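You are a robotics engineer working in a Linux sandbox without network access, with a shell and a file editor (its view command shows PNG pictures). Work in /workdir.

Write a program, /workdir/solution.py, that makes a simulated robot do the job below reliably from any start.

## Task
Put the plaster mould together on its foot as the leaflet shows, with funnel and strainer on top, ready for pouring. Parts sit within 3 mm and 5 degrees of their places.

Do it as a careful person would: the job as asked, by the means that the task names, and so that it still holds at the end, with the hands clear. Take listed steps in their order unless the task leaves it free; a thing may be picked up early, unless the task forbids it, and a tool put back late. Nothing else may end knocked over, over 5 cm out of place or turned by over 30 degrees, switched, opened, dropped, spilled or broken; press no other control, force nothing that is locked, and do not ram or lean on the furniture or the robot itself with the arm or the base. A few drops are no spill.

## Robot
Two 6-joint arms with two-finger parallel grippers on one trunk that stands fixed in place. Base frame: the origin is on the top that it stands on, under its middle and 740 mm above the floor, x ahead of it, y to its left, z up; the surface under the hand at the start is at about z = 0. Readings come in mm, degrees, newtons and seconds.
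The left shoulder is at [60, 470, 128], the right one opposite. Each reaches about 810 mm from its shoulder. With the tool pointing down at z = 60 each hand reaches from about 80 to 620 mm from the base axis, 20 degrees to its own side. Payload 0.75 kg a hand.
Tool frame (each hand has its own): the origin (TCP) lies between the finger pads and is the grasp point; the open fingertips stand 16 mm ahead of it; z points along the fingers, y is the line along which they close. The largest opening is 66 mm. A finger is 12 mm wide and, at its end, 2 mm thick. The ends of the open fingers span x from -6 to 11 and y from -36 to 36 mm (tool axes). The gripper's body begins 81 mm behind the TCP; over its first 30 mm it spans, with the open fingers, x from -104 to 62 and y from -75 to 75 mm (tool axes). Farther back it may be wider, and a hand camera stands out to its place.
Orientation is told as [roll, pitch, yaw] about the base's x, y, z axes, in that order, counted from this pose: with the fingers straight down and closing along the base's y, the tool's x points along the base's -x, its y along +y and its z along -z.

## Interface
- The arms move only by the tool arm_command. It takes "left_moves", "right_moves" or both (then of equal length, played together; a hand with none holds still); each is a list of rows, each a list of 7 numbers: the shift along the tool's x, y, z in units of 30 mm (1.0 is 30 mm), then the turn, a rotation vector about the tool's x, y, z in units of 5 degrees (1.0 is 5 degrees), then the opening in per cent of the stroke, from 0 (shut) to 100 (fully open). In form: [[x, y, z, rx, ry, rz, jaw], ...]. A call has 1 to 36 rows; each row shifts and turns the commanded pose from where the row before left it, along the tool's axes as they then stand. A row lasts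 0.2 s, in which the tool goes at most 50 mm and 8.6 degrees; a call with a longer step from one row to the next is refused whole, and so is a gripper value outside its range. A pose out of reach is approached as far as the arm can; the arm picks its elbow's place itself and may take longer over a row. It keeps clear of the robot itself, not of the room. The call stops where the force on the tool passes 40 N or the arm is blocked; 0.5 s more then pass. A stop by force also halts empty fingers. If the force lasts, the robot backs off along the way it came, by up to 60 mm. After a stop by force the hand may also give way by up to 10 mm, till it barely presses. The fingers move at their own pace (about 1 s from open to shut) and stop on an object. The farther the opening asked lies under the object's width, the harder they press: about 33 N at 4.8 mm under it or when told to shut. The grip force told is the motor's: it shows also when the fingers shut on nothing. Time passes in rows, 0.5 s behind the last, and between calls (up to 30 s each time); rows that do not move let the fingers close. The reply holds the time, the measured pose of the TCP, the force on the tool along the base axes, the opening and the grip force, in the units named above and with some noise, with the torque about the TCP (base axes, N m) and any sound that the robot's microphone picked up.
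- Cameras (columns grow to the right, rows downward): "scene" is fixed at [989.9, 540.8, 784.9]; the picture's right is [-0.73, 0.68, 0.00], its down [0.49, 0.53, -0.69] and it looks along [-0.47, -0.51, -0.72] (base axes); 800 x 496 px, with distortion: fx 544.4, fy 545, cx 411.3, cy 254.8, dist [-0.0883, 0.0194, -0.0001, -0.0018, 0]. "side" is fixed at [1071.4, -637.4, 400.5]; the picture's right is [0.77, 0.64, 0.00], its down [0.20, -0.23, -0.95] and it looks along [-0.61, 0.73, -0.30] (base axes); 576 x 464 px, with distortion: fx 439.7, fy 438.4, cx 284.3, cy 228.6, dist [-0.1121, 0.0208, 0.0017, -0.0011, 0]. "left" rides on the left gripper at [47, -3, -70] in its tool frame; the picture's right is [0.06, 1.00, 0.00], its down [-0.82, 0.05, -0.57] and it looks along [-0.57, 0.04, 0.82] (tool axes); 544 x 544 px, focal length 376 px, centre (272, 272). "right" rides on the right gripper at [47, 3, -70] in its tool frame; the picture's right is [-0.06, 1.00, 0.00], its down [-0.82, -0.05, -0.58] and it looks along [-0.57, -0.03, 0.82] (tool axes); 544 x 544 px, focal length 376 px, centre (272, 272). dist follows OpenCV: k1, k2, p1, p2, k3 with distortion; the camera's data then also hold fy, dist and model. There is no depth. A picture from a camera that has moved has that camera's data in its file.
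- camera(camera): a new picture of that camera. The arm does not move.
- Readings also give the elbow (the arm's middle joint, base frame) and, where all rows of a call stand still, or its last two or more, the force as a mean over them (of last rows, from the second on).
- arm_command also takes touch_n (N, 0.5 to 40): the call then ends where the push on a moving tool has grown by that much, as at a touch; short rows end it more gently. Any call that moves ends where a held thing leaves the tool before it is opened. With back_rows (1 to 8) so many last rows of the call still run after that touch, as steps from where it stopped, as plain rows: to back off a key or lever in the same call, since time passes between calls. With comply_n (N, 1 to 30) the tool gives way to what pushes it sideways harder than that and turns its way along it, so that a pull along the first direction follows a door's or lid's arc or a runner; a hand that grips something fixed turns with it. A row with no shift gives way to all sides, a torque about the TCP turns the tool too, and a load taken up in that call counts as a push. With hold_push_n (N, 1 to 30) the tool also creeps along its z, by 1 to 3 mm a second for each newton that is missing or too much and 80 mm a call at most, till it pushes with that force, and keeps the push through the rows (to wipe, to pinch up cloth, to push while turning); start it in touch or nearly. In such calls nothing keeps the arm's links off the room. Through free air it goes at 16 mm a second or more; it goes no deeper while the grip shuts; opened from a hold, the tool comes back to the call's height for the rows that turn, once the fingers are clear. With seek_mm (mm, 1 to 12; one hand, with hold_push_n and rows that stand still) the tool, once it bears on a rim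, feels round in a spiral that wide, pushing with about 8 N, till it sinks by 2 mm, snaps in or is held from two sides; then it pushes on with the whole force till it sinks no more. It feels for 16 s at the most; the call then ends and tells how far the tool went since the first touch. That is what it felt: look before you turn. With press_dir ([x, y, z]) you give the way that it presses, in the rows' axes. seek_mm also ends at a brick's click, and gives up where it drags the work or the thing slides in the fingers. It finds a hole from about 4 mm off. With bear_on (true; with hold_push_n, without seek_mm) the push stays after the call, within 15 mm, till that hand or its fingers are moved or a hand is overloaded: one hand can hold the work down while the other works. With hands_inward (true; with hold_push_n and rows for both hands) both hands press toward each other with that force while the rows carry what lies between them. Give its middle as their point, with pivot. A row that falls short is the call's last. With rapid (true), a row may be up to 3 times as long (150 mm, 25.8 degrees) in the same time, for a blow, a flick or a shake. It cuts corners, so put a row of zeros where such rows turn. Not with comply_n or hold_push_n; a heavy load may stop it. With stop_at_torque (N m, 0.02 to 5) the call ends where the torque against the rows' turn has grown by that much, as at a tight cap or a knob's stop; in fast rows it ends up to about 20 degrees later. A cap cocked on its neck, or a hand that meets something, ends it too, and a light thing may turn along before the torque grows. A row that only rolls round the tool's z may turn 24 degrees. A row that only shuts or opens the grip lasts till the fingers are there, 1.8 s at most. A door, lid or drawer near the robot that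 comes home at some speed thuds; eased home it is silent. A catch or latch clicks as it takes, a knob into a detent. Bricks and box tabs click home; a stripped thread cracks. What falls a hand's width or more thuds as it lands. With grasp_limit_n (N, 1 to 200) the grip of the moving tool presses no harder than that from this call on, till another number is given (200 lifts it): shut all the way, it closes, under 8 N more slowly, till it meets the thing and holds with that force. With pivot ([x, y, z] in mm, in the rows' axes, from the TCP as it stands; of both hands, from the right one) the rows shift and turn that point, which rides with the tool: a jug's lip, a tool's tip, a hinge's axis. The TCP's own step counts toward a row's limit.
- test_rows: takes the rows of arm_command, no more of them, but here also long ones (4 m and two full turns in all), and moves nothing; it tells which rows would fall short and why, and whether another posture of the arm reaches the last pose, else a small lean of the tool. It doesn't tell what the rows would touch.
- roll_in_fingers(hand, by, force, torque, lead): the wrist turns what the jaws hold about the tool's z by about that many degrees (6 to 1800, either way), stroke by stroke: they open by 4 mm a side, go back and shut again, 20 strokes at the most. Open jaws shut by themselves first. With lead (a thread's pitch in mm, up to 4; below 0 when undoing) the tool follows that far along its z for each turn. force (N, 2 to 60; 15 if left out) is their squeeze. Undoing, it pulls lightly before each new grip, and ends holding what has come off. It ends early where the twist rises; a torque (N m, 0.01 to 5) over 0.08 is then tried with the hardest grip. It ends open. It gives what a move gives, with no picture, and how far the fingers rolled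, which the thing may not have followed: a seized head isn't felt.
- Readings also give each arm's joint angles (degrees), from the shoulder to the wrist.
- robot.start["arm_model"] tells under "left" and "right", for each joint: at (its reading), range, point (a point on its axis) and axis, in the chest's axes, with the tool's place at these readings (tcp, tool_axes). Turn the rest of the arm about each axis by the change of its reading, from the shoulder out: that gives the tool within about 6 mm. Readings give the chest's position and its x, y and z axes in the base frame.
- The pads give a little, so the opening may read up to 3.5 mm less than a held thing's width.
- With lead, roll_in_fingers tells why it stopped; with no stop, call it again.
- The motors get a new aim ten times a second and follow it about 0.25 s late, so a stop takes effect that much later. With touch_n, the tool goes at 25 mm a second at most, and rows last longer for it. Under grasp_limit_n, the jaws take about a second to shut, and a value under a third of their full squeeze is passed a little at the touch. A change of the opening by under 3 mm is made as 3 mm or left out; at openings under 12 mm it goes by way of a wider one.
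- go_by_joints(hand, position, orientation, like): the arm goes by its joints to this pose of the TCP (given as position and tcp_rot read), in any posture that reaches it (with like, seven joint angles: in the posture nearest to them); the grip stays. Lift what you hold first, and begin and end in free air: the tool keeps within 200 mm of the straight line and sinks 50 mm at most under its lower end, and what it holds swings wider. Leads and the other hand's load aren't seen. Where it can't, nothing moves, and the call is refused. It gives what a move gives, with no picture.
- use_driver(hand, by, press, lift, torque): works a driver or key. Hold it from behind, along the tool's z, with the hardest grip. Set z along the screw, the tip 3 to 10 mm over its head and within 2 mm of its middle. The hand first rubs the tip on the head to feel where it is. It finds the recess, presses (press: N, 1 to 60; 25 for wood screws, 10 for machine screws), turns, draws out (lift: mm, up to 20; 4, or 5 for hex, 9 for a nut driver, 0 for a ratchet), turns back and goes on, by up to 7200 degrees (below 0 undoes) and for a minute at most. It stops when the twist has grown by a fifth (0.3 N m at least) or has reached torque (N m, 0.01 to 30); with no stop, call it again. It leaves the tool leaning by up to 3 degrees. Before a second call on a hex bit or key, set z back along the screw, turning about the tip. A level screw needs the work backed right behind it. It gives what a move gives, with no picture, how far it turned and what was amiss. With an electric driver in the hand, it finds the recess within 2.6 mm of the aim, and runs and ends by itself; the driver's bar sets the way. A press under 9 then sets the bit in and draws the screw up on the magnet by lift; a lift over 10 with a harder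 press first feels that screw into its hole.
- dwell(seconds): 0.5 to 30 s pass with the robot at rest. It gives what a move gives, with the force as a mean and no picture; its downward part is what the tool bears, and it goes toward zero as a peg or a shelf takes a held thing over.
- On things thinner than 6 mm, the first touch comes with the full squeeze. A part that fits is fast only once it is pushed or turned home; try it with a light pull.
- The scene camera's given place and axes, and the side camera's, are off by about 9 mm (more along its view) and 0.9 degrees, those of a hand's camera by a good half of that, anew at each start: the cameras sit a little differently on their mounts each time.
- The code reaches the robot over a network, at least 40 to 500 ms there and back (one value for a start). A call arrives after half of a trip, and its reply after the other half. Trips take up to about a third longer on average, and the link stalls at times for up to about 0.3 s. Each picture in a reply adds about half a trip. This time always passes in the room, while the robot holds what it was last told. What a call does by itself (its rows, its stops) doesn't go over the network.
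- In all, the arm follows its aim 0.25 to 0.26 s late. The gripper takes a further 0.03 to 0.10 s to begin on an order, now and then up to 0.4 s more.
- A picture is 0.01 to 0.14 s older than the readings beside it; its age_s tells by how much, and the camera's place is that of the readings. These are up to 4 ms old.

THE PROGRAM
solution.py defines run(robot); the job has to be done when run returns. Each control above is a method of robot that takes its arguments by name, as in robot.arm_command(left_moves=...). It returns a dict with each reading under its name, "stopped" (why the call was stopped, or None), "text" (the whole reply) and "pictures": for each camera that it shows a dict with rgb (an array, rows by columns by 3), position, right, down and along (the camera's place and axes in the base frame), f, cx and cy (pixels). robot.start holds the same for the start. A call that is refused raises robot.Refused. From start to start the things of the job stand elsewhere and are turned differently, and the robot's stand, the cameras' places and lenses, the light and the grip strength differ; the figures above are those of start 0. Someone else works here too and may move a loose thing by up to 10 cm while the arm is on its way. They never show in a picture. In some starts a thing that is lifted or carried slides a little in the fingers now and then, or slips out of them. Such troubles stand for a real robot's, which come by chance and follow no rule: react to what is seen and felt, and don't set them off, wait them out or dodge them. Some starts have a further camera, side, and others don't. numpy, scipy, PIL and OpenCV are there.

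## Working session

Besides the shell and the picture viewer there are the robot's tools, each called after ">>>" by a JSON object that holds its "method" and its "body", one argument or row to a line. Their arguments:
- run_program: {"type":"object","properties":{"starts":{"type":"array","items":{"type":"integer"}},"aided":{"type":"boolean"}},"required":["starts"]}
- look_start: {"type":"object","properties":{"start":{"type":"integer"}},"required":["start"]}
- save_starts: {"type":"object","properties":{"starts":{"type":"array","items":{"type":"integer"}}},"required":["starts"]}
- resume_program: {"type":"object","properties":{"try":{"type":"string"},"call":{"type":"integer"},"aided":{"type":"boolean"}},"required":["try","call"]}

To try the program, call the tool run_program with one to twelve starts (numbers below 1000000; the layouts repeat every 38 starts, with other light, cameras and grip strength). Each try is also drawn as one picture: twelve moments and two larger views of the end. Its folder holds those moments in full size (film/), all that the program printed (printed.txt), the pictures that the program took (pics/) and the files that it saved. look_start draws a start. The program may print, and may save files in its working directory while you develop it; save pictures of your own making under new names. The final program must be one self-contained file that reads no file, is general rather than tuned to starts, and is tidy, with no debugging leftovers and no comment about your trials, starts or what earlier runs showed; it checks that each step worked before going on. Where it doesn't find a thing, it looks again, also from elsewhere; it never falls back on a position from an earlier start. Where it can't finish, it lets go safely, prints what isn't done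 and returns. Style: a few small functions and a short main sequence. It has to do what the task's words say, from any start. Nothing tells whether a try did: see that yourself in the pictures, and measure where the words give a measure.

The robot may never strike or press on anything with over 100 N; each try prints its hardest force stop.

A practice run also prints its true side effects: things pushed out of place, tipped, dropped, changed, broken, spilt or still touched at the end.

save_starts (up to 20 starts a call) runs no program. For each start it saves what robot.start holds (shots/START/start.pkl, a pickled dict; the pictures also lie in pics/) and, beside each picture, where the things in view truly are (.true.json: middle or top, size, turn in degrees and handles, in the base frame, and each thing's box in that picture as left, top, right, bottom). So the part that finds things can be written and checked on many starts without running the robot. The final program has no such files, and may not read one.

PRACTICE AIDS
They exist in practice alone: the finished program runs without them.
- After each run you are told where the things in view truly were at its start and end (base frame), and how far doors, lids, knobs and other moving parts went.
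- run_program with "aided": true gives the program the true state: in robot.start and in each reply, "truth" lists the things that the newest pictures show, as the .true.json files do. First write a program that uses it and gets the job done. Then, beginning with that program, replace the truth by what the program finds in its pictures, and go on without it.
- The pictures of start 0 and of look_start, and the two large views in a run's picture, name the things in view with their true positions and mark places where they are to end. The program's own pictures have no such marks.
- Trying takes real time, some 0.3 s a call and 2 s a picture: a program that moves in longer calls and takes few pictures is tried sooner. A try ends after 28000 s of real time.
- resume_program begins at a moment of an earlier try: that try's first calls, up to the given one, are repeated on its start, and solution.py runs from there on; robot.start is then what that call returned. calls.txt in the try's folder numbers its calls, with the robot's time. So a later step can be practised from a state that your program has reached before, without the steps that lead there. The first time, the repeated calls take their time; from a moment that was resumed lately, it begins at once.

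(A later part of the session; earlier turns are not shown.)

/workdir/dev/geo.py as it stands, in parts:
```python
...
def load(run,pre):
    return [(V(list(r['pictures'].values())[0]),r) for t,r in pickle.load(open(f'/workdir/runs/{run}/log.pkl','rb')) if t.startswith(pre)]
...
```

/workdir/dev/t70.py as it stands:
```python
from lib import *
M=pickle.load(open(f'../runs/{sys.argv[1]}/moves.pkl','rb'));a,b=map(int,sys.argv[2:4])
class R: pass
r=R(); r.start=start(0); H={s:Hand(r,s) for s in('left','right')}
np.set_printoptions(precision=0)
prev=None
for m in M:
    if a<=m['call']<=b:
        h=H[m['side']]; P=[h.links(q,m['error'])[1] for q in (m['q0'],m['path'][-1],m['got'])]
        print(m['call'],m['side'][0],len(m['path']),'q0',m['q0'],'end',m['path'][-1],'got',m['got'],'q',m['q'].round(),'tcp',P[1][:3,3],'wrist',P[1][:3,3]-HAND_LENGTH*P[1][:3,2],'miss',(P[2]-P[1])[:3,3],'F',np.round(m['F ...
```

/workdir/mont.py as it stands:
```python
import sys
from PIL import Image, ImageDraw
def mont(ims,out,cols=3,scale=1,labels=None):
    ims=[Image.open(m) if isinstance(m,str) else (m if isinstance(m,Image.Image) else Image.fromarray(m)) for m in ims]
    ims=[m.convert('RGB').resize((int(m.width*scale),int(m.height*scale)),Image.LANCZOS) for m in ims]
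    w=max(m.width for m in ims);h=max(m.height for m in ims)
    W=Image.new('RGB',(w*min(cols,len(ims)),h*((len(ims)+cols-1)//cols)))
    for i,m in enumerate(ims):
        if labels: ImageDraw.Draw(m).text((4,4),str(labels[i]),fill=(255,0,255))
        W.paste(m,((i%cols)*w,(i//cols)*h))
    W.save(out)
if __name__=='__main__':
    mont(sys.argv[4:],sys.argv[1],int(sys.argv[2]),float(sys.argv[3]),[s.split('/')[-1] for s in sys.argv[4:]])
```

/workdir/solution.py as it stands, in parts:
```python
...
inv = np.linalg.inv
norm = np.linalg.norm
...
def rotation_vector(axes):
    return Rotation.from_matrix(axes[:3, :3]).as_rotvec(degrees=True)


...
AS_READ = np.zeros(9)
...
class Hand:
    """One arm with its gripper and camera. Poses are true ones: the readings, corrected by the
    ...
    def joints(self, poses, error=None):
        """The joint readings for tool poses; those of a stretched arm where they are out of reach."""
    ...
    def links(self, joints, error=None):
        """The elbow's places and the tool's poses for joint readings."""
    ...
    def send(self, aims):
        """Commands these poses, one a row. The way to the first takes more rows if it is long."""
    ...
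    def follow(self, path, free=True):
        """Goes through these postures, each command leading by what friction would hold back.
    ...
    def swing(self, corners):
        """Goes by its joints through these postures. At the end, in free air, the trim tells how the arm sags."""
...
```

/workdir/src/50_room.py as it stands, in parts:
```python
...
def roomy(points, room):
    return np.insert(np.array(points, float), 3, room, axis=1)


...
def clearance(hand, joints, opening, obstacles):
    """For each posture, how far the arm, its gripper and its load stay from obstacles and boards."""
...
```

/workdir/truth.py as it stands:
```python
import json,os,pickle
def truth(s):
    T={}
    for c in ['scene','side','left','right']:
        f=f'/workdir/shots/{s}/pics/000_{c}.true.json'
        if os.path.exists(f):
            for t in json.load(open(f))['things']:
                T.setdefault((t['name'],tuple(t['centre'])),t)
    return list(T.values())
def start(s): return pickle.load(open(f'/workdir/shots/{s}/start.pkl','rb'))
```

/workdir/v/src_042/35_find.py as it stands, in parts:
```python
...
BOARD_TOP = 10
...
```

```bash
cd /workdir/dev && python t70.py 044_start23 190 228 | cut -c1-260 | sed 's/  */ /g; s/\[ /[/g'; echo; python t70.py 044_start23 360 500 | grep " l " | awk 'NR%3==0' | sed 's/  */ /g; s/\[ /[/g' | cut -c1-230 | tail -28
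```

```text
191 r 8 q0 [46. 34. 52. -5. 70. -160.] end [47. 30. 50. -5. 76. -160.] got [47. 30. 50. -5. 76. -160.] q [47. 30. 0. 50. -5. 76. -160.] tcp [466. -63. 225.] wrist [394. -102. 407.] miss [0. -1. -0.] F [2. 2. -5.]
195 l 72 q0 [-24. 24. 82. -77. 74. -51.] end [-56. -16. 147. 44. 54. 62.] got [-54. -17. 147. 43. 54. 61.] q [54. -17. 0. 147. -43. 54. -61.] tcp [268. 336. 72.] wrist [160. 294. 234.] miss [3. 4. 4.] F [-3. 5. -2.]
197 l 5 q0 [-54. -17. 147. 43. 54. 61.] end [-52. -13. 149. 50. 49. 62.] got [-51. -13. 149. 48. 49. 62.] q [50. -13. 0. 149. -48. 49. -62.] tcp [281. 348. 57.] wrist [171. 303. 217.] miss [1. 2. 1.] F [-1. -1. 5.]
198 l 3 q0 [-51. -13. 149. 48. 49. 62.] end [-52. -13. 149. 50. 49. 62.] got [-51. -13. 149. 49. 49. 62.] q [51. -13. 0. 149. -49. 49. -62.] tcp [281. 348. 57.] wrist [171. 303. 217.] miss [1. 2. -0.] F [-0. -1. 2.]
199 l 3 q0 [-51. -13. 149. 49. 49. 62.] end [-52. -13. 149. 50. 49. 62.] got [-51. -13. 149. 49. 49. 62.] q [51. -13. 0. 149. -49. 49. -62.] tcp [281. 348. 57.] wrist [171. 303. 217.] miss [1. 1. 1.] F [6. -4. -3.]
201 l 5 q0 [-51. -13. 149. 49. 49. 62.] end [-47. -8. 150. 56. 43. 57.] got [-47. -8. 150. 55. 43. 58.] q [47. -8. 0. 150. -55. 43. -58.] tcp [295. 354. 36.] wrist [184. 309. 196.] miss [-0. 2. 1.] F [-0. -2. 3.]
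202 l 3 q0 [-47. -8. 150. 55. 43. 58.] end [-47. -8. 150. 56. 43. 57.] got [-47. -8. 150. 56. 43. 58.] q [47. -8. 0. 150. -56. 43. -58.] tcp [295. 354. 36.] wrist [184. 309. 196.] miss [0. 2. -0.] F [0. 2. 4.]
203 l 3 q0 [-47. -8. 150. 56. 43. 58.] end [-47. -8. 150. 56. 43. 57.] got [-47. -8. 150. 56. 43. 57.] q [47. -8. 0. 150. -56. 43. -57.] tcp [295. 354. 36.] wrist [184. 309. 196.] miss [-0. 2. -0.] F [0. -3. 2.]
205 l 3 q0 [-47. -8. 150. 56. 43. 57.] end [-47. -8. 150. 56. 43. 58.] got [-47. -9. 150. 55. 43. 58.] q [47. -9. 0. 150. -56. 43. -58.] tcp [294. 354. 36.] wrist [185. 310. 197.] miss [1. 1. 2.] F [2. -2. -5.]
206 l 3 q0 [-47. -9. 150. 55. 43. 58.] end [-47. -8. 150. 56. 43. 58.] got [-47. -8. 150. 55. 43. 58.] q [47. -8. 0. 150. -56. 43. -58.] tcp [294. 354. 36.] wrist [185. 310. 197.] miss [-0. 3. -2.] F [-2. 4. 1.]
207 l 3 q0 [-47. -8. 150. 55. 43. 58.] end [-47. -8. 150. 56. 43. 58.] got [-47. -8. 150. 55. 44. 58.] q [47. -8. 0. 150. -55. 44. -58.] tcp [294. 354. 36.] wrist [185. 310. 197.] miss [-0. 2. 1.] F [1. 0. -6.]
209 l 3 q0 [-47. -8. 150. 55. 44. 58.] end [-47. -8. 150. 56. 43. 58.] got [-47. -8. 150. 55. 43. 58.] q [47. -7. 0. 150. -55. 43. -58.] tcp [294. 354. 36.] wrist [185. 310. 197.] miss [-1. 2. -3.] F [-1. 2. 3.]
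210 l 3 q0 [-47. -8. 150. 55. 43. 58.] end [-47. -8. 150. 56. 43. 58.] got [-47. -9. 150. 55. 43. 58.] q [47. -9. 0. 150. -55. 43. -58.] tcp [294. 354. 36.] wrist [185. 310. 197.] miss [1. 1. 2.] F [5. -5. -2.]
211 l 3 q0 [-47. -9. 150. 55. 43. 58.] end [-47. -8. 150. 56. 43. 58.] got [-47. -8. 150. 55. 43. 58.] q [47. -8. 0. 150. -55. 43. -58.] tcp [294. 354. 36.] wrist [185. 310. 197.] miss [-1. 2. -2.] F [1. -0. 3.]
213 l 5 q0 [-47. -8. 150. 55. 43. 59.] end [-47. -13. 148. 49. 47. 67.] got [-46. -14. 149. 49. 47. 66.] q [46. -13. 0. 148. -49. 47. -66.] tcp [292. 356. 58.] wrist [186. 311. 221.] miss [-1. 4. 0.] F [1. 1. -8.]
215 r 22 q0 [47. 30. 50. -5. 76. -160.] end [23. -22. 98. -13. 66. -157.] got [22. -23. 99. -12. 65. -158.] q [22. -23. 0. 98. -12. 65. -158.] tcp [405. -379. 342.] wrist [278. -378. 497.] miss [-4. -3. 5.] F [6. 4. 6.
218 l 92 q0 [-46. -14. 149. 49. 47. 66.] end [-34. 33. 48. -31. 81. -130.] got [-31. 34. 47. -31. 81. -129.] q [31. 34. 0. 46. 31. 81. 129.] tcp [467. 52. 228.] wrist [467. 166. 392.] miss [22. 19. -2.] F [2. -1. 4.]
219 r 19 q0 [22. -23. 99. -12. 65. -158.] end [49. 17. 64. -13. 74. -62.] got [50. 17. 64. -13. 75. -62.] q [50. 18. 0. 64. -13. 74. -62.] tcp [436. -111. 266.] wrist [346. -136. 443.] miss [-2. 3. -4.] F [-4. -5. -2.]
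223 l 6 q0 [-31. 34. 47. -31. 81. -129.] end [-34. 33. 52. -31. 77. -128.] got [-31. 33. 52. -31. 77. -128.] q [31. 33. 0. 52. 31. 77. 128.] tcp [468. 50. 212.] wrist [466. 166. 375.] miss [20. 22. -3.] F [18. -11. 4.]
224 l 6 q0 [-31. 33. 52. -31. 77. -128.] end [-34. 33. 52. -31. 77. -128.] got [-32. 33. 52. -31. 77. -127.] q [32. 33. 0. 52. 31. 77. 127.] tcp [468. 50. 212.] wrist [466. 166. 375.] miss [19. 19. -2.] F [17. -10. 3.]
227 l 5 q0 [-32. 33. 52. -31. 77. -127.] end [-34. 32. 53. -31. 77. -128.] got [-32. 33. 53. -31. 77. -128.] q [32. 33. 0. 53. 32. 77. 128.] tcp [467. 50. 209.] wrist [466. 165. 373.] miss [18. 19. -1.] F [18. -10. 4.]
228 l 5 q0 [-32. 33. 53. -31. 77. -128.] end [-34. 32. 53. -31. 77. -128.] got [-32. 32. 53. -31. 76. -128.] q [32. 33. 0. 53. 32. 76. 128.] tcp [467. 50. 209.] wrist [466. 165. 373.] miss [17. 18. -3.] F [14. -8. 1.]

368 l 5 q0 [-21. 38. 76. -39. 51. -115.] end [-23. 39. 75. -39. 50. -113.] got [-21. 39. 75. -40. 50. -113.] q [21. 40. 0. 75. 40. 49. 113.] tcp [548. 143. 35.] wrist [515. 254. 198.] miss [13. 18. 1.] F [-2. 1. 2.]
371 l 8 q0 [-21. 40. 76. -40. 49. -112.] end [-23. 40. 76. -40. 48. -112.] got [-21. 40. 76. -40. 48. -112.] q [21. 40. 0. 76. 40. 48. 112.] tcp [548. 143. 23.] wrist [515. 254. 186.] miss [10. 17. 2.] F [-10. 5. 3.]
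376 l 43 q0 [-16. 34. 80. -41. 51. -111.] end [-18. 35. 77. -40. 53. 68.] got [-17. 35. 77. -41. 53. 68.] q [16. 35. 0. 77. 41. 53. -68.] tcp [558. 182. 68.] wrist [520. 295. 228.] miss [7. 17. -2.] F [-7. 2. -0.]
381 l 6 q0 [-16. 41. 68. -41. 59. 72.] end [-20. 44. 68. -40. 56. 71.] got [-17. 43. 67. -41. 56. 70.] q [17. 43. 0. 67. 41. 56. -70.] tcp [571. 159. 30.] wrist [545. 274. 192.] miss [13. 19. 9.] F [-10. 6. 6.]
385 l 5 q0 [-17. 44. 66. -41. 57. 70.] end [-20. 45. 66. -41. 57. 70.] got [-17. 44. 66. -42. 57. 71.] q [17. 45. 0. 66. 42. 57. -71.] tcp [574. 154. 31.] wrist [550. 271. 191.] miss [15. 23. 7.] F [-10. 6. 11.]
392 l 8 q0 [-18. 47. 62. -42. 59. 72.] end [-15. 41. 65. -41. 62. 73.] got [-13. 42. 66. -41. 62. 73.] q [13. 42. 0. 66. 41. 62. -73.] tcp [587. 194. 74.] wrist [559. 314. 231.] miss [4. 20. -17.] F [16. -5. -4.]
398 l 6 q0 [-12. 43. 64. -40. 65. 73.] end [-16. 44. 64. -39. 62. 72.] got [-14. 44. 65. -41. 61. 73.] q [14. 44. 0. 64. 41. 62. -73.] tcp [584. 185. 51.] wrist [562. 301. 213.] miss [9. 21. -2.] F [-14. 4. -0.]
402 l 5 q0 [-16. 46. 62. -40. 60. 71.] end [-18. 47. 62. -40. 60. 72.] got [-15. 46. 62. -41. 60. 72.] q [15. 46. 0. 62. 40. 60. -72.] tcp [586. 170. 31.] wrist [564. 286. 192.] miss [17. 26. 8.] F [-3. 5. 12.]
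407 l 6 q0 [-14. 49. 58. -41. 64. 74.] end [-18. 49. 57. -40. 64. 74.] got [-14. 49. 57. -41. 64. 74.] q [14. 49. 0. 57. 41. 64. -74.] tcp [589. 166. 33.] wrist [575. 285. 193.] miss [16. 28. 6.] F [-9. 6. 12.]
414 l 33 q0 [-11. 46. 59. -40. 68. 75.] end [-43. 26. 46. 25. 77. 134.] got [-40. 27. 44. 25. 78. 134.] q [40. 27. 0. 44. -26. 78. -134.] tcp [525. 126. 320.] wrist [388. 136. 465.] miss [17. 24. 2.] F [8. -6. 1.]
420 l 5 q0 [-11. 46. 63. -45. 64. -101.] end [-13. 46. 62. -44. 64. -101.] got [-11. 46. 63. -45. 64. -101.] q [12. 46. 0. 62. 45. 64. 101.] tcp [593. 200. 46.] wrist [575. 326. 200.] miss [6. 18. -2.] F [-14. 3. 0.]
427 l 8 q0 [-13. 49. 58. -42. 64. -105.] end [-11. 44. 60. -41. 67. -104.] got [-9. 44. 61. -41. 67. -104.] q [9. 44. 0. 61. 42. 66. 104.] tcp [604. 230. 70.] wrist [580. 351. 227.] miss [6. 18. -7.] F [17. -4. -3.]
434 l 6 q0 [-11. 47. 56. -39. 71. 75.] end [-15. 48. 56. -39. 68. 75.] got [-12. 48. 56. -40. 68. 75.] q [12. 48. 0. 56. 40. 68. -75.] tcp [595. 192. 52.] wrist [582. 309. 213.] miss [10. 21. -0.] F [-15. 4. 1.]
438 l 5 q0 [-14. 50. 54. -40. 66. 74.] end [-16. 51. 54. -39. 66. 75.] got [-14. 51. 54. -40. 67. 74.] q [14. 51. 0. 53. 40. 67. -74.] tcp [596. 177. 30.] wrist [584. 294. 192.] miss [13. 19. 8.] F [-17. 5. 8.]
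443 l 5 q0 [-14. 51. 52. -40. 68. 75.] end [-17. 52. 52. -40. 68. 75.] got [-14. 52. 52. -40. 68. 75.] q [14. 52. 0. 52. 40. 68. -75.] tcp [597. 172. 33.] wrist [588. 291. 193.] miss [13. 25. 6.] F [-10. 5. 10.]
450 l 32 q0 [-10. 48. 55. -40. 71. 76.] end [-41. 26. 46. 24. 76. 135.] got [-39. 27. 44. 25. 77. 135.] q [39. 27. 0. 44. -25. 77. -135.] tcp [534. 136. 320.] wrist [397. 146. 465.] miss [16. 25. 4.] F [0. 1. -5.]
455 l 5 q0 [-12. 51. 50. -39. 71. 73.] end [-15. 51. 50. -39. 71. 74.] got [-13. 51. 51. -39. 71. 74.] q [12. 51. 0. 51. 39. 71. -74.] tcp [604. 192. 52.] wrist [593. 309. 213.] miss [7. 19. -3.] F [14. -3. -4.]
460 l 6 q0 [-13. 53. 48. -39. 70. 73.] end [-16. 57. 43. -39. 74. 75.] got [-13. 57. 42. -39. 74. 75.] q [13. 57. 0. 42. 39. 74. -75.] tcp [609. 175. 33.] wrist [604. 294. 193.] miss [15. 29. 6.] F [-16. 6. 8.]
464 l 6 q0 [-13. 59. 37. -39. 77. 74.] end [-16. 59. 38. -39. 76. 75.] got [-13. 59. 38. -40. 76. 75.] q [13. 59. 0. 38. 40. 76. -75.] tcp [612. 175. 33.] wrist [611. 294. 193.] miss [15. 27. 6.] F [-12. 5. 7.]
473 l 31 q0 [-37. 29. 41. 24. 78. 137.] end [-10. 55. 44. -48. 76. 81.] got [-7. 55. 46. -49. 76. 82.] q [7. 55. 0. 45. 49. 76. -82.] tcp [622. 212. 62.] wrist [615. 353. 203.] miss [8. 22. -7.] F [-2. 0. 2.]
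478 l 7 q0 [-9. 57. 44. -49. 74. 81.] end [-13. 59. 42. -49. 72. 80.] got [-11. 59. 42. -49. 72. 80.] q [11. 59. 0. 42. 49. 72. -80.] tcp [623. 178. 30.] wrist [615. 319. 171.] miss [10. 20. 2.] F [-18. 5. 3.]
482 l 4 q0 [-11. 61. 37. -48. 75. 79.] end [-13. 62. 36. -48. 76. 79.] got [-11. 62. 36. -48. 76. 79.] q [11. 62. 0. 36. 48. 76. -79.] tcp [625. 178. 33.] wrist [622. 320. 173.] miss [8. 17. -0.] F [-22. 4. 2.]
489 l 8 q0 [-12. 60. 39. -47. 74. 78.] end [-9. 55. 43. -47. 77. 80.] got [-7. 55. 43. -47. 77. 80.] q [7. 55. 0. 43. 47. 77. -80.] tcp [628. 225. 68.] wrist [618. 362. 212.] miss [7. 20. -2.] F [24. -3. -3.]
497 l 35 q0 [-37. 25. 46. 15. 69. 155.] end [-13. 55. 44. -48. 73. 77.] got [-13. 55. 43. -47. 73. 77.] q [13. 55. 0. 43. 47. 73. -77.] tcp [621. 184. 62.] wrist [609. 325. 203.] miss [0. -3. 3.] F [-13. 2. 1.]
```

View /workdir/runs/044_start23/film.png

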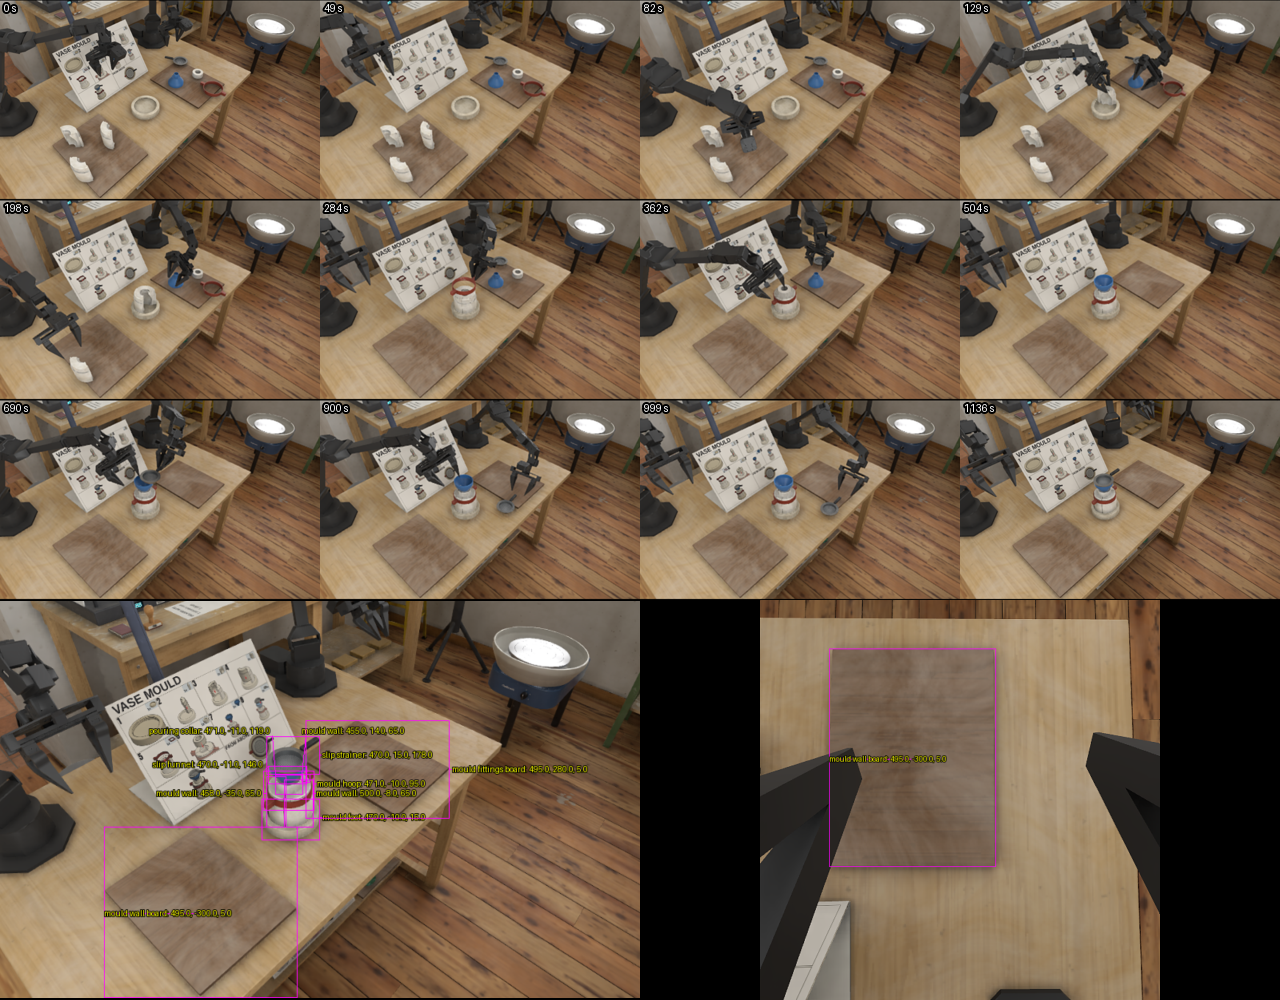

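```bash
cd /workdir/dev && cat > t71.py <<'E'
from lib import *
M=pickle.load(open('../runs/044_start23/moves.pkl','rb'))
m=[m for m in M if m['call']==218][0]
np.set_printoptions(precision=0)
print(m['path'][::5])
src=''.join(open(f).read() for f in sorted(glob.glob('/workdir/src/[1-9]*.py')))
open('/workdir/solution.py','w').write(src+'''
PATH=np.array(%r)
def run(robot):
    h=Hand.__new__(Hand); h.robot,h.side,h.reading=robot,'left',robot.start
    h.shoulder=np.array([60.2,470,128]); h.error=AS_READ; h.aim=h.read_pose; h.load=None; h.opening=0
    aims=h.links(PATH[2::3],AS_READ)[1]
    steps=inv(np.array([h.aim,*aims[:-1]]))@aims
    rows=[[*(s[:3,3]/30).tolist(),*(rotation_vector(s)/5).tolist(),0.0] for s in steps]
    r=robot.test_rows(left_moves=rows); print({k:v for k,v in r.items() if k!='pictures'})
    r=robot.test_rows(left_moves=rows[:2]); print({k:v for k,v in r.items() if k!='pictures'})
    aims=h.links(PATH,AS_READ)[1]
    for a in range(0,len(aims),18):
        h.send(aims[a:a+18]); t=h.reading['text']; print(a,(h.posture-PATH[a:a+18][-1]).round(1),[l for l in t.split('\\n') if not l.startswith(('left_','right_','time','chest'))],[k for k in h.reading if not k.startswith(('left_','right_'))])
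'''%m['path'].round(2).tolist())
E
python t71.py
cat > t72.py <<'E'
from lib import *
class R: pass
r=R(); r.start=start(0); H={s:Hand(r,s) for s in('left','right')}
rows=[]
for f in glob.glob('../runs/0[34]*/moves.pkl'):
    for m in pickle.load(open(f,'rb')):
        if len(m['path'])>15 and abs(m['path'][-1]-m['q0']).max()>15:
            h=H[m['side']]; P=[h.links(q,m['error'])[1][:3,3] for q in (m['path'][-1],m['got'])]
            rows.append((norm(P[1]-P[0]),norm((P[1]-P[0])[:2]),f.split('/')[2],m['call'],m['side'],m['got']-m['path'][-1],m['path'][:,2].max()))
d=np.array([r[0] for r in rows]); print(len(d),np.percentile(d,[50,90,99,99.9]), np.percentile([r[1] for r in rows],[50,90,99,99.9]))
print(np.percentile(abs(np.array([r[5] for r in rows])),[50,90,99,99.9],axis=0))
seen=set()
for r in sorted(rows,key=lambda r:(r[2],r[3])):
    if r[0]>19 and (r[2],r[4]) not in seen: seen.add((r[2],r[4])); print('%.0f %.0f'%r[:2],*r[2:5],r[5].round(1),round(r[6]))
E
python t72.py | tail -40
```

```text
[[ -46.  -14.  149.   49.   47.   66.]
 [ -46.  -34.  149.   49.   47.   66.]
 [ -46.  -40.  148.   49.   47.   66.]
 [ -46.  -39.  146.   47.   48.   61.]
 [ -46.  -37.  141.   43.   50.   51.]
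 [ -45.  -33.  133.   37.   52.   37.]
 [ -44.  -29.  124.   29.   55.   19.]
 [ -42.  -24.  113.   21.   59.   -2.]
 [ -41.  -19.  102.   12.   63.  -25.]
 [ -39.  -13.   90.    2.   67.  -48.]
 [ -38.   -8.   79.   -6.   71.  -70.]
 [ -37.   -3.   68.  -15.   74.  -90.]
 [ -36.    1.   60.  -21.   77. -106.]
 [ -35.    4.   53.  -27.   79. -119.]
 [ -34.    6.   49.  -30.   81. -127.]
 [ -34.    6.   48.  -31.   81. -130.]
 [ -34.   12.   48.  -31.   81. -130.]
 [ -34.   25.   48.  -31.   81. -130.]
 [ -34.   33.   48.  -31.   81. -130.]]
2096 [ 4.19  8.35 16.52 30.95] [ 2.41  5.6   9.88 30.45]
[[0.21 0.51 0.38 0.48 0.3  0.32]
 [0.74 1.28 0.97 1.19 0.74 0.9 ]
 [2.08 1.86 1.64 2.1  1.35 1.8 ]
 [4.03 2.47 2.36 4.27 1.86 3.76]]
24 6 034_start31 54 right [ 0.5 -2.1 -0.8  0.5  1.5 -0.3] 87
29 29 044_start23 218 left [ 2.8  0.9 -1.1 -0.2  0.1  0.7] 149
```

>>> {"method": "resume_program", "body": {
  "try": "044_start23",
  "call": 215
}}

```text
start 23: the program ran to its end; ended at 511 s after 8 calls; force stops 0; side effects: vm strainer is still touched; picture: runs/045_start23/film.png
truly, at the start (base frame, mm): mould foot middle [470.0, -10.0, 15.0], turned 90.0 degrees; mould wall middle [548.0, -410.0, 55.0], turned -137.0 degrees; mould wall middle [497.0, -249.0, 55.0], turned -170.0 degrees; mould wall middle [394.0, -347.0, 55.0], turned 50.0 degrees; mould hoop middle [635.0, 313.0, 19.0], turned 4.0 degrees; pouring collar middle [510.0, 350.0, 25.0], turned 90.0 degrees; slip funnel middle [460.0, 225.0, 42.0], turned 180.0 degrees; slip strainer middle [336.0, 377.0, 21.0], turned -158.0 degrees; mould leaflet middle [184.0, -5.0, 133.0], turned 91.0 degrees; mould fittings board middle [495.0, 280.0, 5.0], turned 90.0 degrees; mould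 wall board middle [495.0, -300.0, 5.0], turned 90.0 degrees
truly, at the end (base frame, mm): mould foot middle [470.0, -10.0, 15.0], turned 90.0 degrees; mould wall middle [500.0, -8.0, 65.0], turned -60.0 degrees; mould wall middle [455.0, 14.0, 65.0], turned 61.0 degrees; mould wall middle [457.0, -35.0, 65.0], turned 180.0 degrees; mould hoop middle [471.0, -10.0, 95.0], turned -90.0 degrees; pouring collar middle [471.0, -11.0, 119.0], turned 90.0 degrees; slip funnel middle [470.0, -11.0, 146.0], turned 92.0 degrees; slip strainer middle [471.0, 16.0, 217.0], turned 90.0 degrees; mould fittings board middle [495.0, 280.0, 5.0], turned 90.0 degrees; mould leaflet middle [184.0, -5.0, 133.0], turned 91.0 degrees; mould wall board middle [495.0, -300.0, 5.0], turned 90.0 degrees
{'stopped': None, 'text': 'every row is in reach', 'every row is in reach': ''}
{'stopped': None, 'text': 'every row is in reach', 'every row is in reach': ''}
0 [ 0.2 -0.  -0.1 -0.6 -0.5  1.1] ["left joints allow a turn about the tool's z of: [110.0, -230.0]"] ['stopped', 'text', 'time', "left joints allow a turn about the tool's z of", 'chest position', 'chest axes', 'pictures']
18 [ 0.  -0.3  0.1 -0.5  0.1  0.7] ["left joints allow a turn about the tool's z of: [170.0, -170.0]"] ['stopped', 'text', 'time', "left joints allow a turn about the tool's z of", 'chest position', 'chest axes', 'pictures']
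36 [ 0.5  0.4 -0.8 -0.7  0.6  0.8] ["left joints allow a turn about the tool's z of: [250.0, -90.0]"] ['stopped', 'text', 'time', "left joints allow a turn about the tool's z of", 'chest position', 'chest axes', 'pictures']
54 [ 0.6  0.8 -1.7 -0.7  1.  -0.1] ["left joints allow a turn about the tool's z of: [300.0, -40.0]"] ['stopped', 'text', 'time', "left joints allow a turn about the tool's z of", 'chest position', 'chest axes', 'pictures']
72 [ 0.   0.6 -2.4 -0.   1.5 -0.7] ["left joints allow a turn about the tool's z of: [300.0, -40.0]"] ['stopped', 'text', 'time', "left joints allow a turn about the tool's z of", 'chest position', 'chest axes', 'pictures']
90 [ 0.   1.2 -2.6 -0.   1.6 -0.8] ["left joints allow a turn about the tool's z of: [300.0, -40.0]"] ['stopped', 'text', 'time', "left joints allow a turn about the tool's z of", 'chest position', 'chest axes', 'pictures']
```

```bash
cd /workdir/dev && sed -n 192,196p ../runs/044_start23/calls.txt | tr '\n' ';'; sed -n 213,220p ../runs/044_start23/calls.txt | tr '\n' ';'; echo; cat > t71.py <<'E'
from lib import *
M=pickle.load(open('../runs/044_start23/moves.pkl','rb'))
m=[m for m in M if m['call']==218][0]; p=[m for m in M if m['call']==213][0]
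print(p['trim'],p['sag'],m['sag'])
src=''.join(open(f).read() for f in sorted(glob.glob('/workdir/src/[1-9]*.py')))
open('/workdir/solution.py','w').write(src+'''
PATH=np.array(%r)
class Spy:
    def __init__(s,r): s.r=r; s.start=r.start; s.t=r.start['time']
    def arm_command(s,**k):
        t=s.r.test_rows(**k)['text']
        r=s.r.arm_command(**k); print(len(k['left_moves']),'rows %%.1f s'%%(r['time']-s.t),r['left_joint angles'],r['stopped'],[l for l in r['text'].split('\\n') if not l.startswith(('left_','right_','time','chest','left joints'))],t); s.t=r['time']; return r
def run(robot):
    np.set_printoptions(precision=1,suppress=True)
    h=Hand.__new__(Hand); h.robot,h.side,h.reading=Spy(robot),'left',robot.start
    h.shoulder=np.array([60.2,470,128]); h.error=AS_READ; h.aim=np.array(%r); h.load=None; h.opening=0
    h.trim,h.sag=np.array(%r),np.array(%r)
    print('aim-posture',h.joints(h.aim)-h.posture)
    h.follow(PATH,False); print(h.posture-PATH[-1])
'''%(m['path'].tolist(),p['aim'].tolist(),p['trim'].tolist(),m['sag'].tolist()))
E
python t71.py
```

```text
192 440.6 s camera;193 441.2 s camera;194 450.9 s arm_command;195 458.9 s arm_command;196 459.1 s camera;213 482.1 s arm_command;214 482.3 s camera;215 487.7 s arm_command;216 496.1 s arm_command;217 504.1 s arm_command;218 508.8 s arm_command;219 513.7 s arm_command;220 513.9 s camera;
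[-0.5   0.86  0.13  0.9   0.13  0.3 ] [-0.7   0.45  0.52  0.55  0.    1.01] [-0.7   0.45  0.52  0.55  0.    1.01]
```

>>> {"method": "resume_program", "body": {
  "try": "044_start23",
  "call": 215
}}

```text
start 23: the program ran to its end; ended at 509 s after 6 calls; force stops 0; side effects: vm strainer is still touched; picture: runs/046_start23/film.png
truly, at the start (base frame, mm): mould foot middle [470.0, -10.0, 15.0], turned 90.0 degrees; mould wall middle [548.0, -410.0, 55.0], turned -137.0 degrees; mould wall middle [497.0, -249.0, 55.0], turned -170.0 degrees; mould wall middle [394.0, -347.0, 55.0], turned 50.0 degrees; mould hoop middle [635.0, 313.0, 19.0], turned 4.0 degrees; pouring collar middle [510.0, 350.0, 25.0], turned 90.0 degrees; slip funnel middle [460.0, 225.0, 42.0], turned 180.0 degrees; slip strainer middle [336.0, 377.0, 21.0], turned -158.0 degrees; mould leaflet middle [184.0, -5.0, 133.0], turned 91.0 degrees; mould fittings board middle [495.0, 280.0, 5.0], turned 90.0 degrees; mould wall board middle [495.0, -300.0, 5.0], turned 90.0 degrees
truly, at the end (base frame, mm): mould foot middle [470.0, -10.0, 15.0], turned 90.0 degrees; mould wall middle [500.0, -8.0, 65.0], turned -60.0 degrees; mould wall middle [455.0, 14.0, 65.0], turned 61.0 degrees; mould wall middle [457.0, -35.0, 65.0], turned 180.0 degrees; mould hoop middle [471.0, -10.0, 95.0], turned -90.0 degrees; pouring collar middle [471.0, -11.0, 119.0], turned 90.0 degrees; slip funnel middle [470.0, -11.0, 146.0], turned 92.0 degrees; slip strainer middle [494.0, 36.0, 212.0], turned 92.0 degrees; mould fittings board middle [495.0, 280.0, 5.0], turned 90.0 degrees; mould leaflet middle [184.0, -5.0, 133.0], turned 91.0 degrees; mould wall board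 middle [495.0, -300.0, 5.0], turned 90.0 degrees
aim-posture [-1.6  0.3  0.3  1.  -0.   2.1]
36 rows 8.2 s [40.1, -24.0, 0.0, 114.3, -21.3, 58.8, 1.5] None [] every row is in reach
36 rows 8.1 s [30.8, 6.2, 0.0, 49.2, 30.6, 80.5, 126.8] None [] every row is in reach
20 rows 4.9 s [31.4, 34.6, 0.0, 46.2, 31.2, 81.2, 129.1] None [] every row is in reach
[ 2.8  1.2 -1.6 -0.2  0.4  0.6]
```

```bash
cd /workdir/dev && cat > t73.py <<'E'
from lib import *
src=''.join(open(f).read() for f in sorted(glob.glob('/workdir/src/[1-9]*.py')))
open('/workdir/solution.py','w').write(src+'''
class Spy:
    def __init__(s,r): s.r=r; s.start=r.start; s.t=r.start['time']
    def arm_command(s,**k):
        t=s.r.test_rows(**k)['text']
        r=s.r.arm_command(**k); print(len(k['left_moves']),'rows %.1f s'%(r['time']-s.t),r['left_joint angles'],r['stopped'],[l for l in r['text'].split('\\n') if not l.startswith(('left_','right_','time','chest','left joints'))],'TEST',t[:400]); s.t=r['time']; return r
def run(robot):
    np.set_printoptions(precision=1,suppress=True)
    print([l for l in robot.start['text'].split('\\n') if not l.startswith(('right_','chest'))])
    h=Hand.__new__(Hand); h.robot,h.side,h.reading=Spy(robot),'left',robot.start
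    h.shoulder=np.array([60.2,470,128]); h.error=AS_READ; h.aim=h.read_pose; h.load=None; h.opening=66
    h.trim,h.sag=np.zeros(6),np.zeros(6)
    print(h.posture)
    try: h.swing([np.array([-54,-15,147,44,54,65.])])
    except Trouble as t: print(t)
    print(h.posture)
''')
E
python t73.py
```

```text
(no output)
```

>>> {"method": "resume_program", "body": {
  "try": "042_start441",
  "call": 198
}}

```text
start 441: the program ran to its end; ended at 426 s after 2 calls; force stops 0; side effects: none; picture: runs/047_start441/film.png
truly, at the start (base frame, mm): mould foot middle [470.0, -10.0, 15.0], turned 90.0 degrees; mould wall middle [548.0, -410.0, 55.0], turned -137.0 degrees; mould wall middle [497.0, -249.0, 55.0], turned -170.0 degrees; mould wall middle [394.0, -347.0, 55.0], turned 50.0 degrees; mould hoop middle [635.0, 313.0, 19.0], turned 4.0 degrees; pouring collar middle [510.0, 350.0, 25.0], turned 90.0 degrees; slip funnel middle [460.0, 225.0, 42.0], turned 180.0 degrees; slip strainer middle [336.0, 377.0, 21.0], turned -158.0 degrees; mould leaflet middle [184.0, -5.0, 133.0], turned 91.0 degrees; mould fittings board middle [495.0, 280.0, 5.0], turned 90.0 degrees; mould wall board middle [495.0, -300.0, 5.0], turned 90.0 degrees
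truly, at the end (base frame, mm): mould foot middle [470.0, -10.0, 15.0], turned 90.0 degrees; mould wall middle [499.0, -7.0, 65.0], turned -61.0 degrees; mould wall middle [455.0, 15.0, 65.0], turned 60.0 degrees; mould wall middle [457.0, -35.0, 65.0], turned 180.0 degrees; mould hoop middle [470.0, -9.0, 95.0], turned -91.0 degrees; pouring collar middle [470.0, -10.0, 119.0], turned 90.0 degrees; slip funnel middle [471.0, -9.0, 146.0], turned 89.0 degrees; slip strainer middle [336.0, 377.0, 21.0], turned -158.0 degrees; mould fittings board middle [495.0, 280.0, 5.0], turned 90.0 degrees; pink gift box middle [410.0, 390.0, -238.0], turned 90.0 degrees; mould leaflet middle [184.0, -5.0, 133.0], turned 91.0 degrees; mould wall board middle [495.0, -300.0, 5.0], turned 90.0 degrees; petal board middle [325.0, 110.0, -250.0], turned 90.0 degrees
['time: 419.1', 'left_position: [185.8, 428.0, 87.3]', 'left_tcp_rot: [14.7, 32.6, -14.5]', 'left_contact_force: [2.7, -2.1, -2.5]', 'left_ft_torque: [-0.14, -0.15, 0.04]', 'left_width: 65.7', 'left_grip_force: 0.1', 'left_joint angles: [28.7, -10.0, 0.0, 137.7, -6.8, 87.2, 12.3]', 'left_elbow: [65.9, 467.0, 433.9]', "left hand out of reach, approached as far as the arm can: row 1 (row 1: the arm would meet the robot's body; short by 7.0 mm and 2.0 degrees)", "left joints allow a turn about the tool's z of: [0.0, -110.0]"]
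[-28.7 -10.1 137.8   6.8  87.1 -12.4]
32 rows 7.0 s [53.8, -16.3, 0.0, 147.1, -43.8, 53.9, -65.5] None [] TEST every row is in reach
[-53.8 -16.5 147.3  43.7  53.8  65.6]
```

```bash
cd /workdir/dev && cat > t74.py <<'E'
from lib import *
src=''.join(open(f).read() for f in sorted(glob.glob('/workdir/src/[1-9]*.py')))
open('/workdir/solution.py','w').write(src+'''
import pickle
def run(robot):
    h=Hand.__new__(Hand); h.robot,h.side,h.reading=robot,'left',robot.start
    h.shoulder=np.array([60.2,470,128]); h.error=AS_READ; h.aim=h.read_pose; h.load=None
    rng=np.random.default_rng(1); out=[]
    while len(out)<700:
        q=rng.uniform([-90,-75,100,-70,12,-168],[20,40,165,70,125,168]); T=h.links(q)[1]
        if T[2,3]<25 or norm((T[:3,3]-h.shoulder)[:2])>230 or T[0,3]<60: continue
        aims=h.links(np.linspace(h.posture,q,9)[1:],AS_READ)[1]
        mid=q.copy(); mid[1:3]=0,80; mid[4]=min(q[4],80)
        aims=h.links(np.vstack([np.linspace(h.posture,mid,7)[1:],np.linspace(mid,q,7)[1:]]),AS_READ)[1]
        steps=inv(np.array([h.aim,*aims[:-1]]))@aims
        rows=[[*(s[:3,3]/30).tolist(),*(rotation_vector(s)/5).tolist(),100.0] for s in steps]
        try: out.append((q,robot.test_rows(left_moves=rows)['text']))
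        except robot.Refused as e: out.append((q,'REFUSED '+str(e)))
    pickle.dump(out,open('probe.pkl','wb'))
''')
E
python t74.py
```

```text
(no output)
```

>>> {"method": "run_program", "body": {
  "starts": [0],
  "aided": true
}}

```text
start 0: the program ran to its end; ended at 253 s after 700 calls; force stops 0; side effects: none; picture: runs/048_start0/film.png
truly, at the start (base frame, mm): mould foot middle [470.0, 40.0, 15.0], turned 90.0 degrees; mould wall middle [586.0, -317.0, 55.0], turned -174.0 degrees; mould wall middle [497.0, -199.0, 55.0], turned -170.0 degrees; mould wall middle [394.0, -297.0, 55.0], turned 50.0 degrees; mould hoop middle [590.0, 295.0, 19.0], turned 100.0 degrees; pouring collar middle [510.0, 400.0, 25.0], turned 90.0 degrees; slip funnel middle [460.0, 275.0, 42.0], turned 180.0 degrees; slip strainer middle [380.0, 391.0, 21.0], turned -11.0 degrees; mould leaflet middle [164.0, 66.0, 133.0], turned 91.0 degrees; mould wall board middle [495.0, -250.0, 5.0], turned 90.0 degrees; mould fittings board middle [495.0, 330.0, 5.0], turned 90.0 degrees
truly, at the end (base frame, mm): mould foot middle [470.0, 40.0, 15.0], turned 90.0 degrees; mould wall middle [586.0, -317.0, 55.0], turned -174.0 degrees; mould wall middle [497.0, -199.0, 55.0], turned -170.0 degrees; mould wall middle [394.0, -297.0, 55.0], turned 50.0 degrees; mould hoop middle [590.0, 295.0, 19.0], turned 100.0 degrees; pouring collar middle [510.0, 400.0, 25.0], turned 90.0 degrees; slip funnel middle [460.0, 275.0, 42.0], turned 180.0 degrees; slip strainer middle [380.0, 391.0, 21.0], turned -11.0 degrees; mould leaflet middle [164.0, 66.0, 133.0], turned 91.0 degrees; mould wall board middle [495.0, -250.0, 5.0], turned 90.0 degrees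; mould fittings board middle [495.0, 330.0, 5.0], turned 90.0 degrees
```

```bash
cd /workdir/dev && cat > t75.py <<'E'
from lib import *
import re,collections
D=pickle.load(open('../runs/048_start0/probe.pkl','rb'))
print(collections.Counter(re.sub(r'[\d.]+','#',t)[:150] for q,t in D).most_common(8))
class R: pass
r=R(); r.start=start(0); h=Hand(r,'left')
Q=np.array([q for q,t in D]); bad=np.array(['row 12' in t and 'meet' in t for q,t in D]); ok=np.array(['every row' in t for q,t in D])
print(bad.sum(),ok.sum())
def col(z,room): return roomy([(*h.shoulder[:2],z)],room)
def ring(r,z,n=12): return roomy([(h.shoulder[0]+r*np.cos(a),h.shoulder[1]+r*np.sin(a),z) for a in np.linspace(0,2*np.pi,n,endpoint=False)],0)
import copy
def gaps(ob):
    global BOARD_TOP
    B=BOARD_TOP; BOARD_TOP=-1000; g=clearance(h,Q,66,ob); BOARD_TOP=B; return g
res=[]
for r1 in (80,100,120):
  for z1 in (20,45,70,90):
    for r2 in (30,50,70):
      for top in (128,180,230):
        g=gaps(np.vstack([ring(r1,z1)]+[ring(r2,z,8) for z in np.linspace(80,top,3)]))
        best=min(((g[bad]>t).sum()+(g[ok]<=t).sum(),t) for t in range(-20,50,3))
        t95=np.percentile(g[bad],97)
        res.append((best,r1,z1,r2,top,round(t95),(g[ok]<=t95).sum()))
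for x in sorted(res)[:8]: print(x)
E
python t75.py
```

```text
[('every row is in reach', 516), ("left hand would fall short: row # (row #: the arm would meet the robot's body; short by # mm and # degrees; no clear posture reaches the last pose fro", 112), ("left hand would fall short: row #, # (row #: the arm would meet the robot's body; short by # mm and # degrees; no clear posture reaches the last pose ", 30), ("left hand would fall short: row # (row #: the arm can't take that pose from this posture; short by # mm and # degrees; another posture of the arm reac", 26), ("left hand would fall short: row #, # (row #: the arm can't take that pose from this posture; short by # mm and # degrees; another posture of the arm r", 8), ('left hand would fall short: row # (row #: joint # at its end (# is at the shoulder); short by # mm and # degrees; another posture of the arm reaches t', 4), ("left hand would fall short: row # (row #: the arm would meet the robot's body; short by # mm and # degrees; another posture of the arm reaches the las", 2), ("left hand would fall short: row #, #, # (row #: the arm would meet the robot's body; short by # mm and # degrees; no clear posture reaches the last po", 2)]
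114 516
((np.int64(60), 10), 80, 70, 50, 128, 30, np.int64(105))
((np.int64(61), 10), 120, 20, 50, 128, 30, np.int64(101))
((np.int64(62), 10), 80, 90, 50, 128, 25, np.int64(98))
((np.int64(63), 10), 80, 20, 50, 128, 30, np.int64(101))
((np.int64(63), 10), 80, 45, 50, 128, 30, np.int64(103))
((np.int64(63), 10), 100, 20, 50, 128, 30, np.int64(101))
((np.int64(63), 10), 100, 45, 50, 128, 30, np.int64(105))
((np.int64(64), 7), 100, 70, 50, 128, 29, np.int64(110))
```

```bash
cd /workdir/dev && cat >> t75.py <<'E'
print('---')
np.set_printoptions(precision=0)
ob=np.vstack([ring(100,45)]+[ring(50,z,8) for z in (80,128)])
g=gaps(ob); T=h.links(Q)[1]
for k in np.flatnonzero(bad&(g>12))[:22]: print('bad',round(g[k]),Q[k],T[k,:3,3]-h.shoulder*[1,1,0],re.search(r'short by.{22}',D[k][1]).group(0))
for k in np.flatnonzero(ok&(g<0))[:10]: print('ok',round(g[k]),Q[k],T[k,:3,3]-h.shoulder*[1,1,0])
for k in [k for k,(q,t) in enumerate(D) if "can't take" in t][:10]: print('cant',Q[k])
rad=norm((T[:,:3,3]-h.shoulder)[:,:2],axis=1)
print('bad radius',np.percentile(rad[bad],[50,90,100]),'z',np.percentile(T[bad,2,3],[0,50,90,100]))
E
python t75.py | sed -n '/---/,$p'
```

```text
---
bad 16 [-10. -19. 151. -20.  73. -44.] [ 90. -82.  58.] short by 42.0 mm and 4.0 degre
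bad 50 [-60. -69. 140.  18. 125.  34.] [ 27.  54. 203.] short by 9.0 mm and 1.0 degree
bad 12 [-86.   2. 143.  24.  88.  28.] [ 88. -92.  70.] short by 31.0 mm and 5.0 degre
bad 13 [  3.  12. 138.  17. 110. -53.] [ 80.  59. 120.] short by 42.0 mm and 11.0 degr
bad 14 [-60.  -0. 144.  13. 111.  36.] [ 61. -20. 137.] short by 21.0 mm and 5.0 degre
bad 29 [ 15. -16. 148. -23.  96.  83.] [ 80. -59. 112.] short by 17.0 mm and 3.0 degre
bad 14 [-51. -53. 155.  14. 118. -30.] [ 11.  56. 146.] short by 69.0 mm and 9.0 degre
bad 31 [  9. -11. 145.  23. 112. -74.] [ 35.  80. 154.] short by 4.0 mm and 1.0 degree
bad 14 [-56. -64. 150.  18. 112.  41.] [ 44.  39. 152.] short by 56.0 mm and 5.0 degre
bad 42 [-26. -51. 147.  31. 118. 162.] [ 36.  84. 192.] short by 6.0 mm and 1.0 degree
bad 21 [  7. -73. 153. -12. 101. 137.] [ 27. -39. 130.] short by 38.0 mm and 2.0 degre
bad 49 [-76. -29. 145.  26. 123.  40.] [ 74.   7. 200.] short by 28.0 mm and 5.0 degre
bad 20 [  1.  -7. 148. -14.  77. 138.] [ 91. -46.  46.] short by 52.0 mm and 7.0 degre
bad 25 [-81. -47. 151.  17. 119.  63.] [ 47.  31. 166.] short by 71.0 mm and 10.0 degr
bad 27 [ 13. -24. 150. -30.  74. -40.] [137. -67.  83.] short by 4.0 mm and 0.0 degree
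ok -27 [-58.  36. 117.  30. 121.  88.] [ 168. -110.   93.]
ok -33 [  4.  27. 136.  33.  90. 106.] [110. 117.  31.]
ok -23 [-52.  33. 137.  56. 116. 134.] [211. -30. 121.]
ok -30 [ -14.   32.  132.   28.  110. -132.] [134.  58.  83.]
ok -61 [-23.  30. 137.  45. 105. -38.] [166.  78.  85.]
ok -14 [-34.  28. 133. -23. 112. -87.] [  44. -120.   95.]
ok -2 [-64.  17. 133.  12. 115.  59.] [ 77. -71. 120.]
ok -52 [-24.  33. 116.  18. 116. -39.] [184. -21.  74.]
ok -29 [ -17.   37.  133.   45.  122. -141.] [171.  74. 118.]
ok -8 [-51. -14. 153.  46.  89.  71.] [162.  27. 115.]
cant [ -3. -69. 115.  46.  82.   4.]
cant [ -3. -73. 103.   2.  77.  36.]
cant [  7. -65. 117. -27.  32. -11.]
cant [-27. -66. 106.  66. 103.  58.]
cant [ 17. -58. 100. -42.  61. -79.]
cant [ 14. -61. 103.  36.  60.  51.]
cant [   2.  -73.  118.   56.   78. -111.]
cant [ 10. -69. 121.  57.  71.  15.]
cant [  6. -74. 126. -45.  92.  96.]
cant [   3.  -72.  107.    0.   19. -102.]
bad radius [120. 183. 223.] z [ 25.  83. 153. 222.]
```

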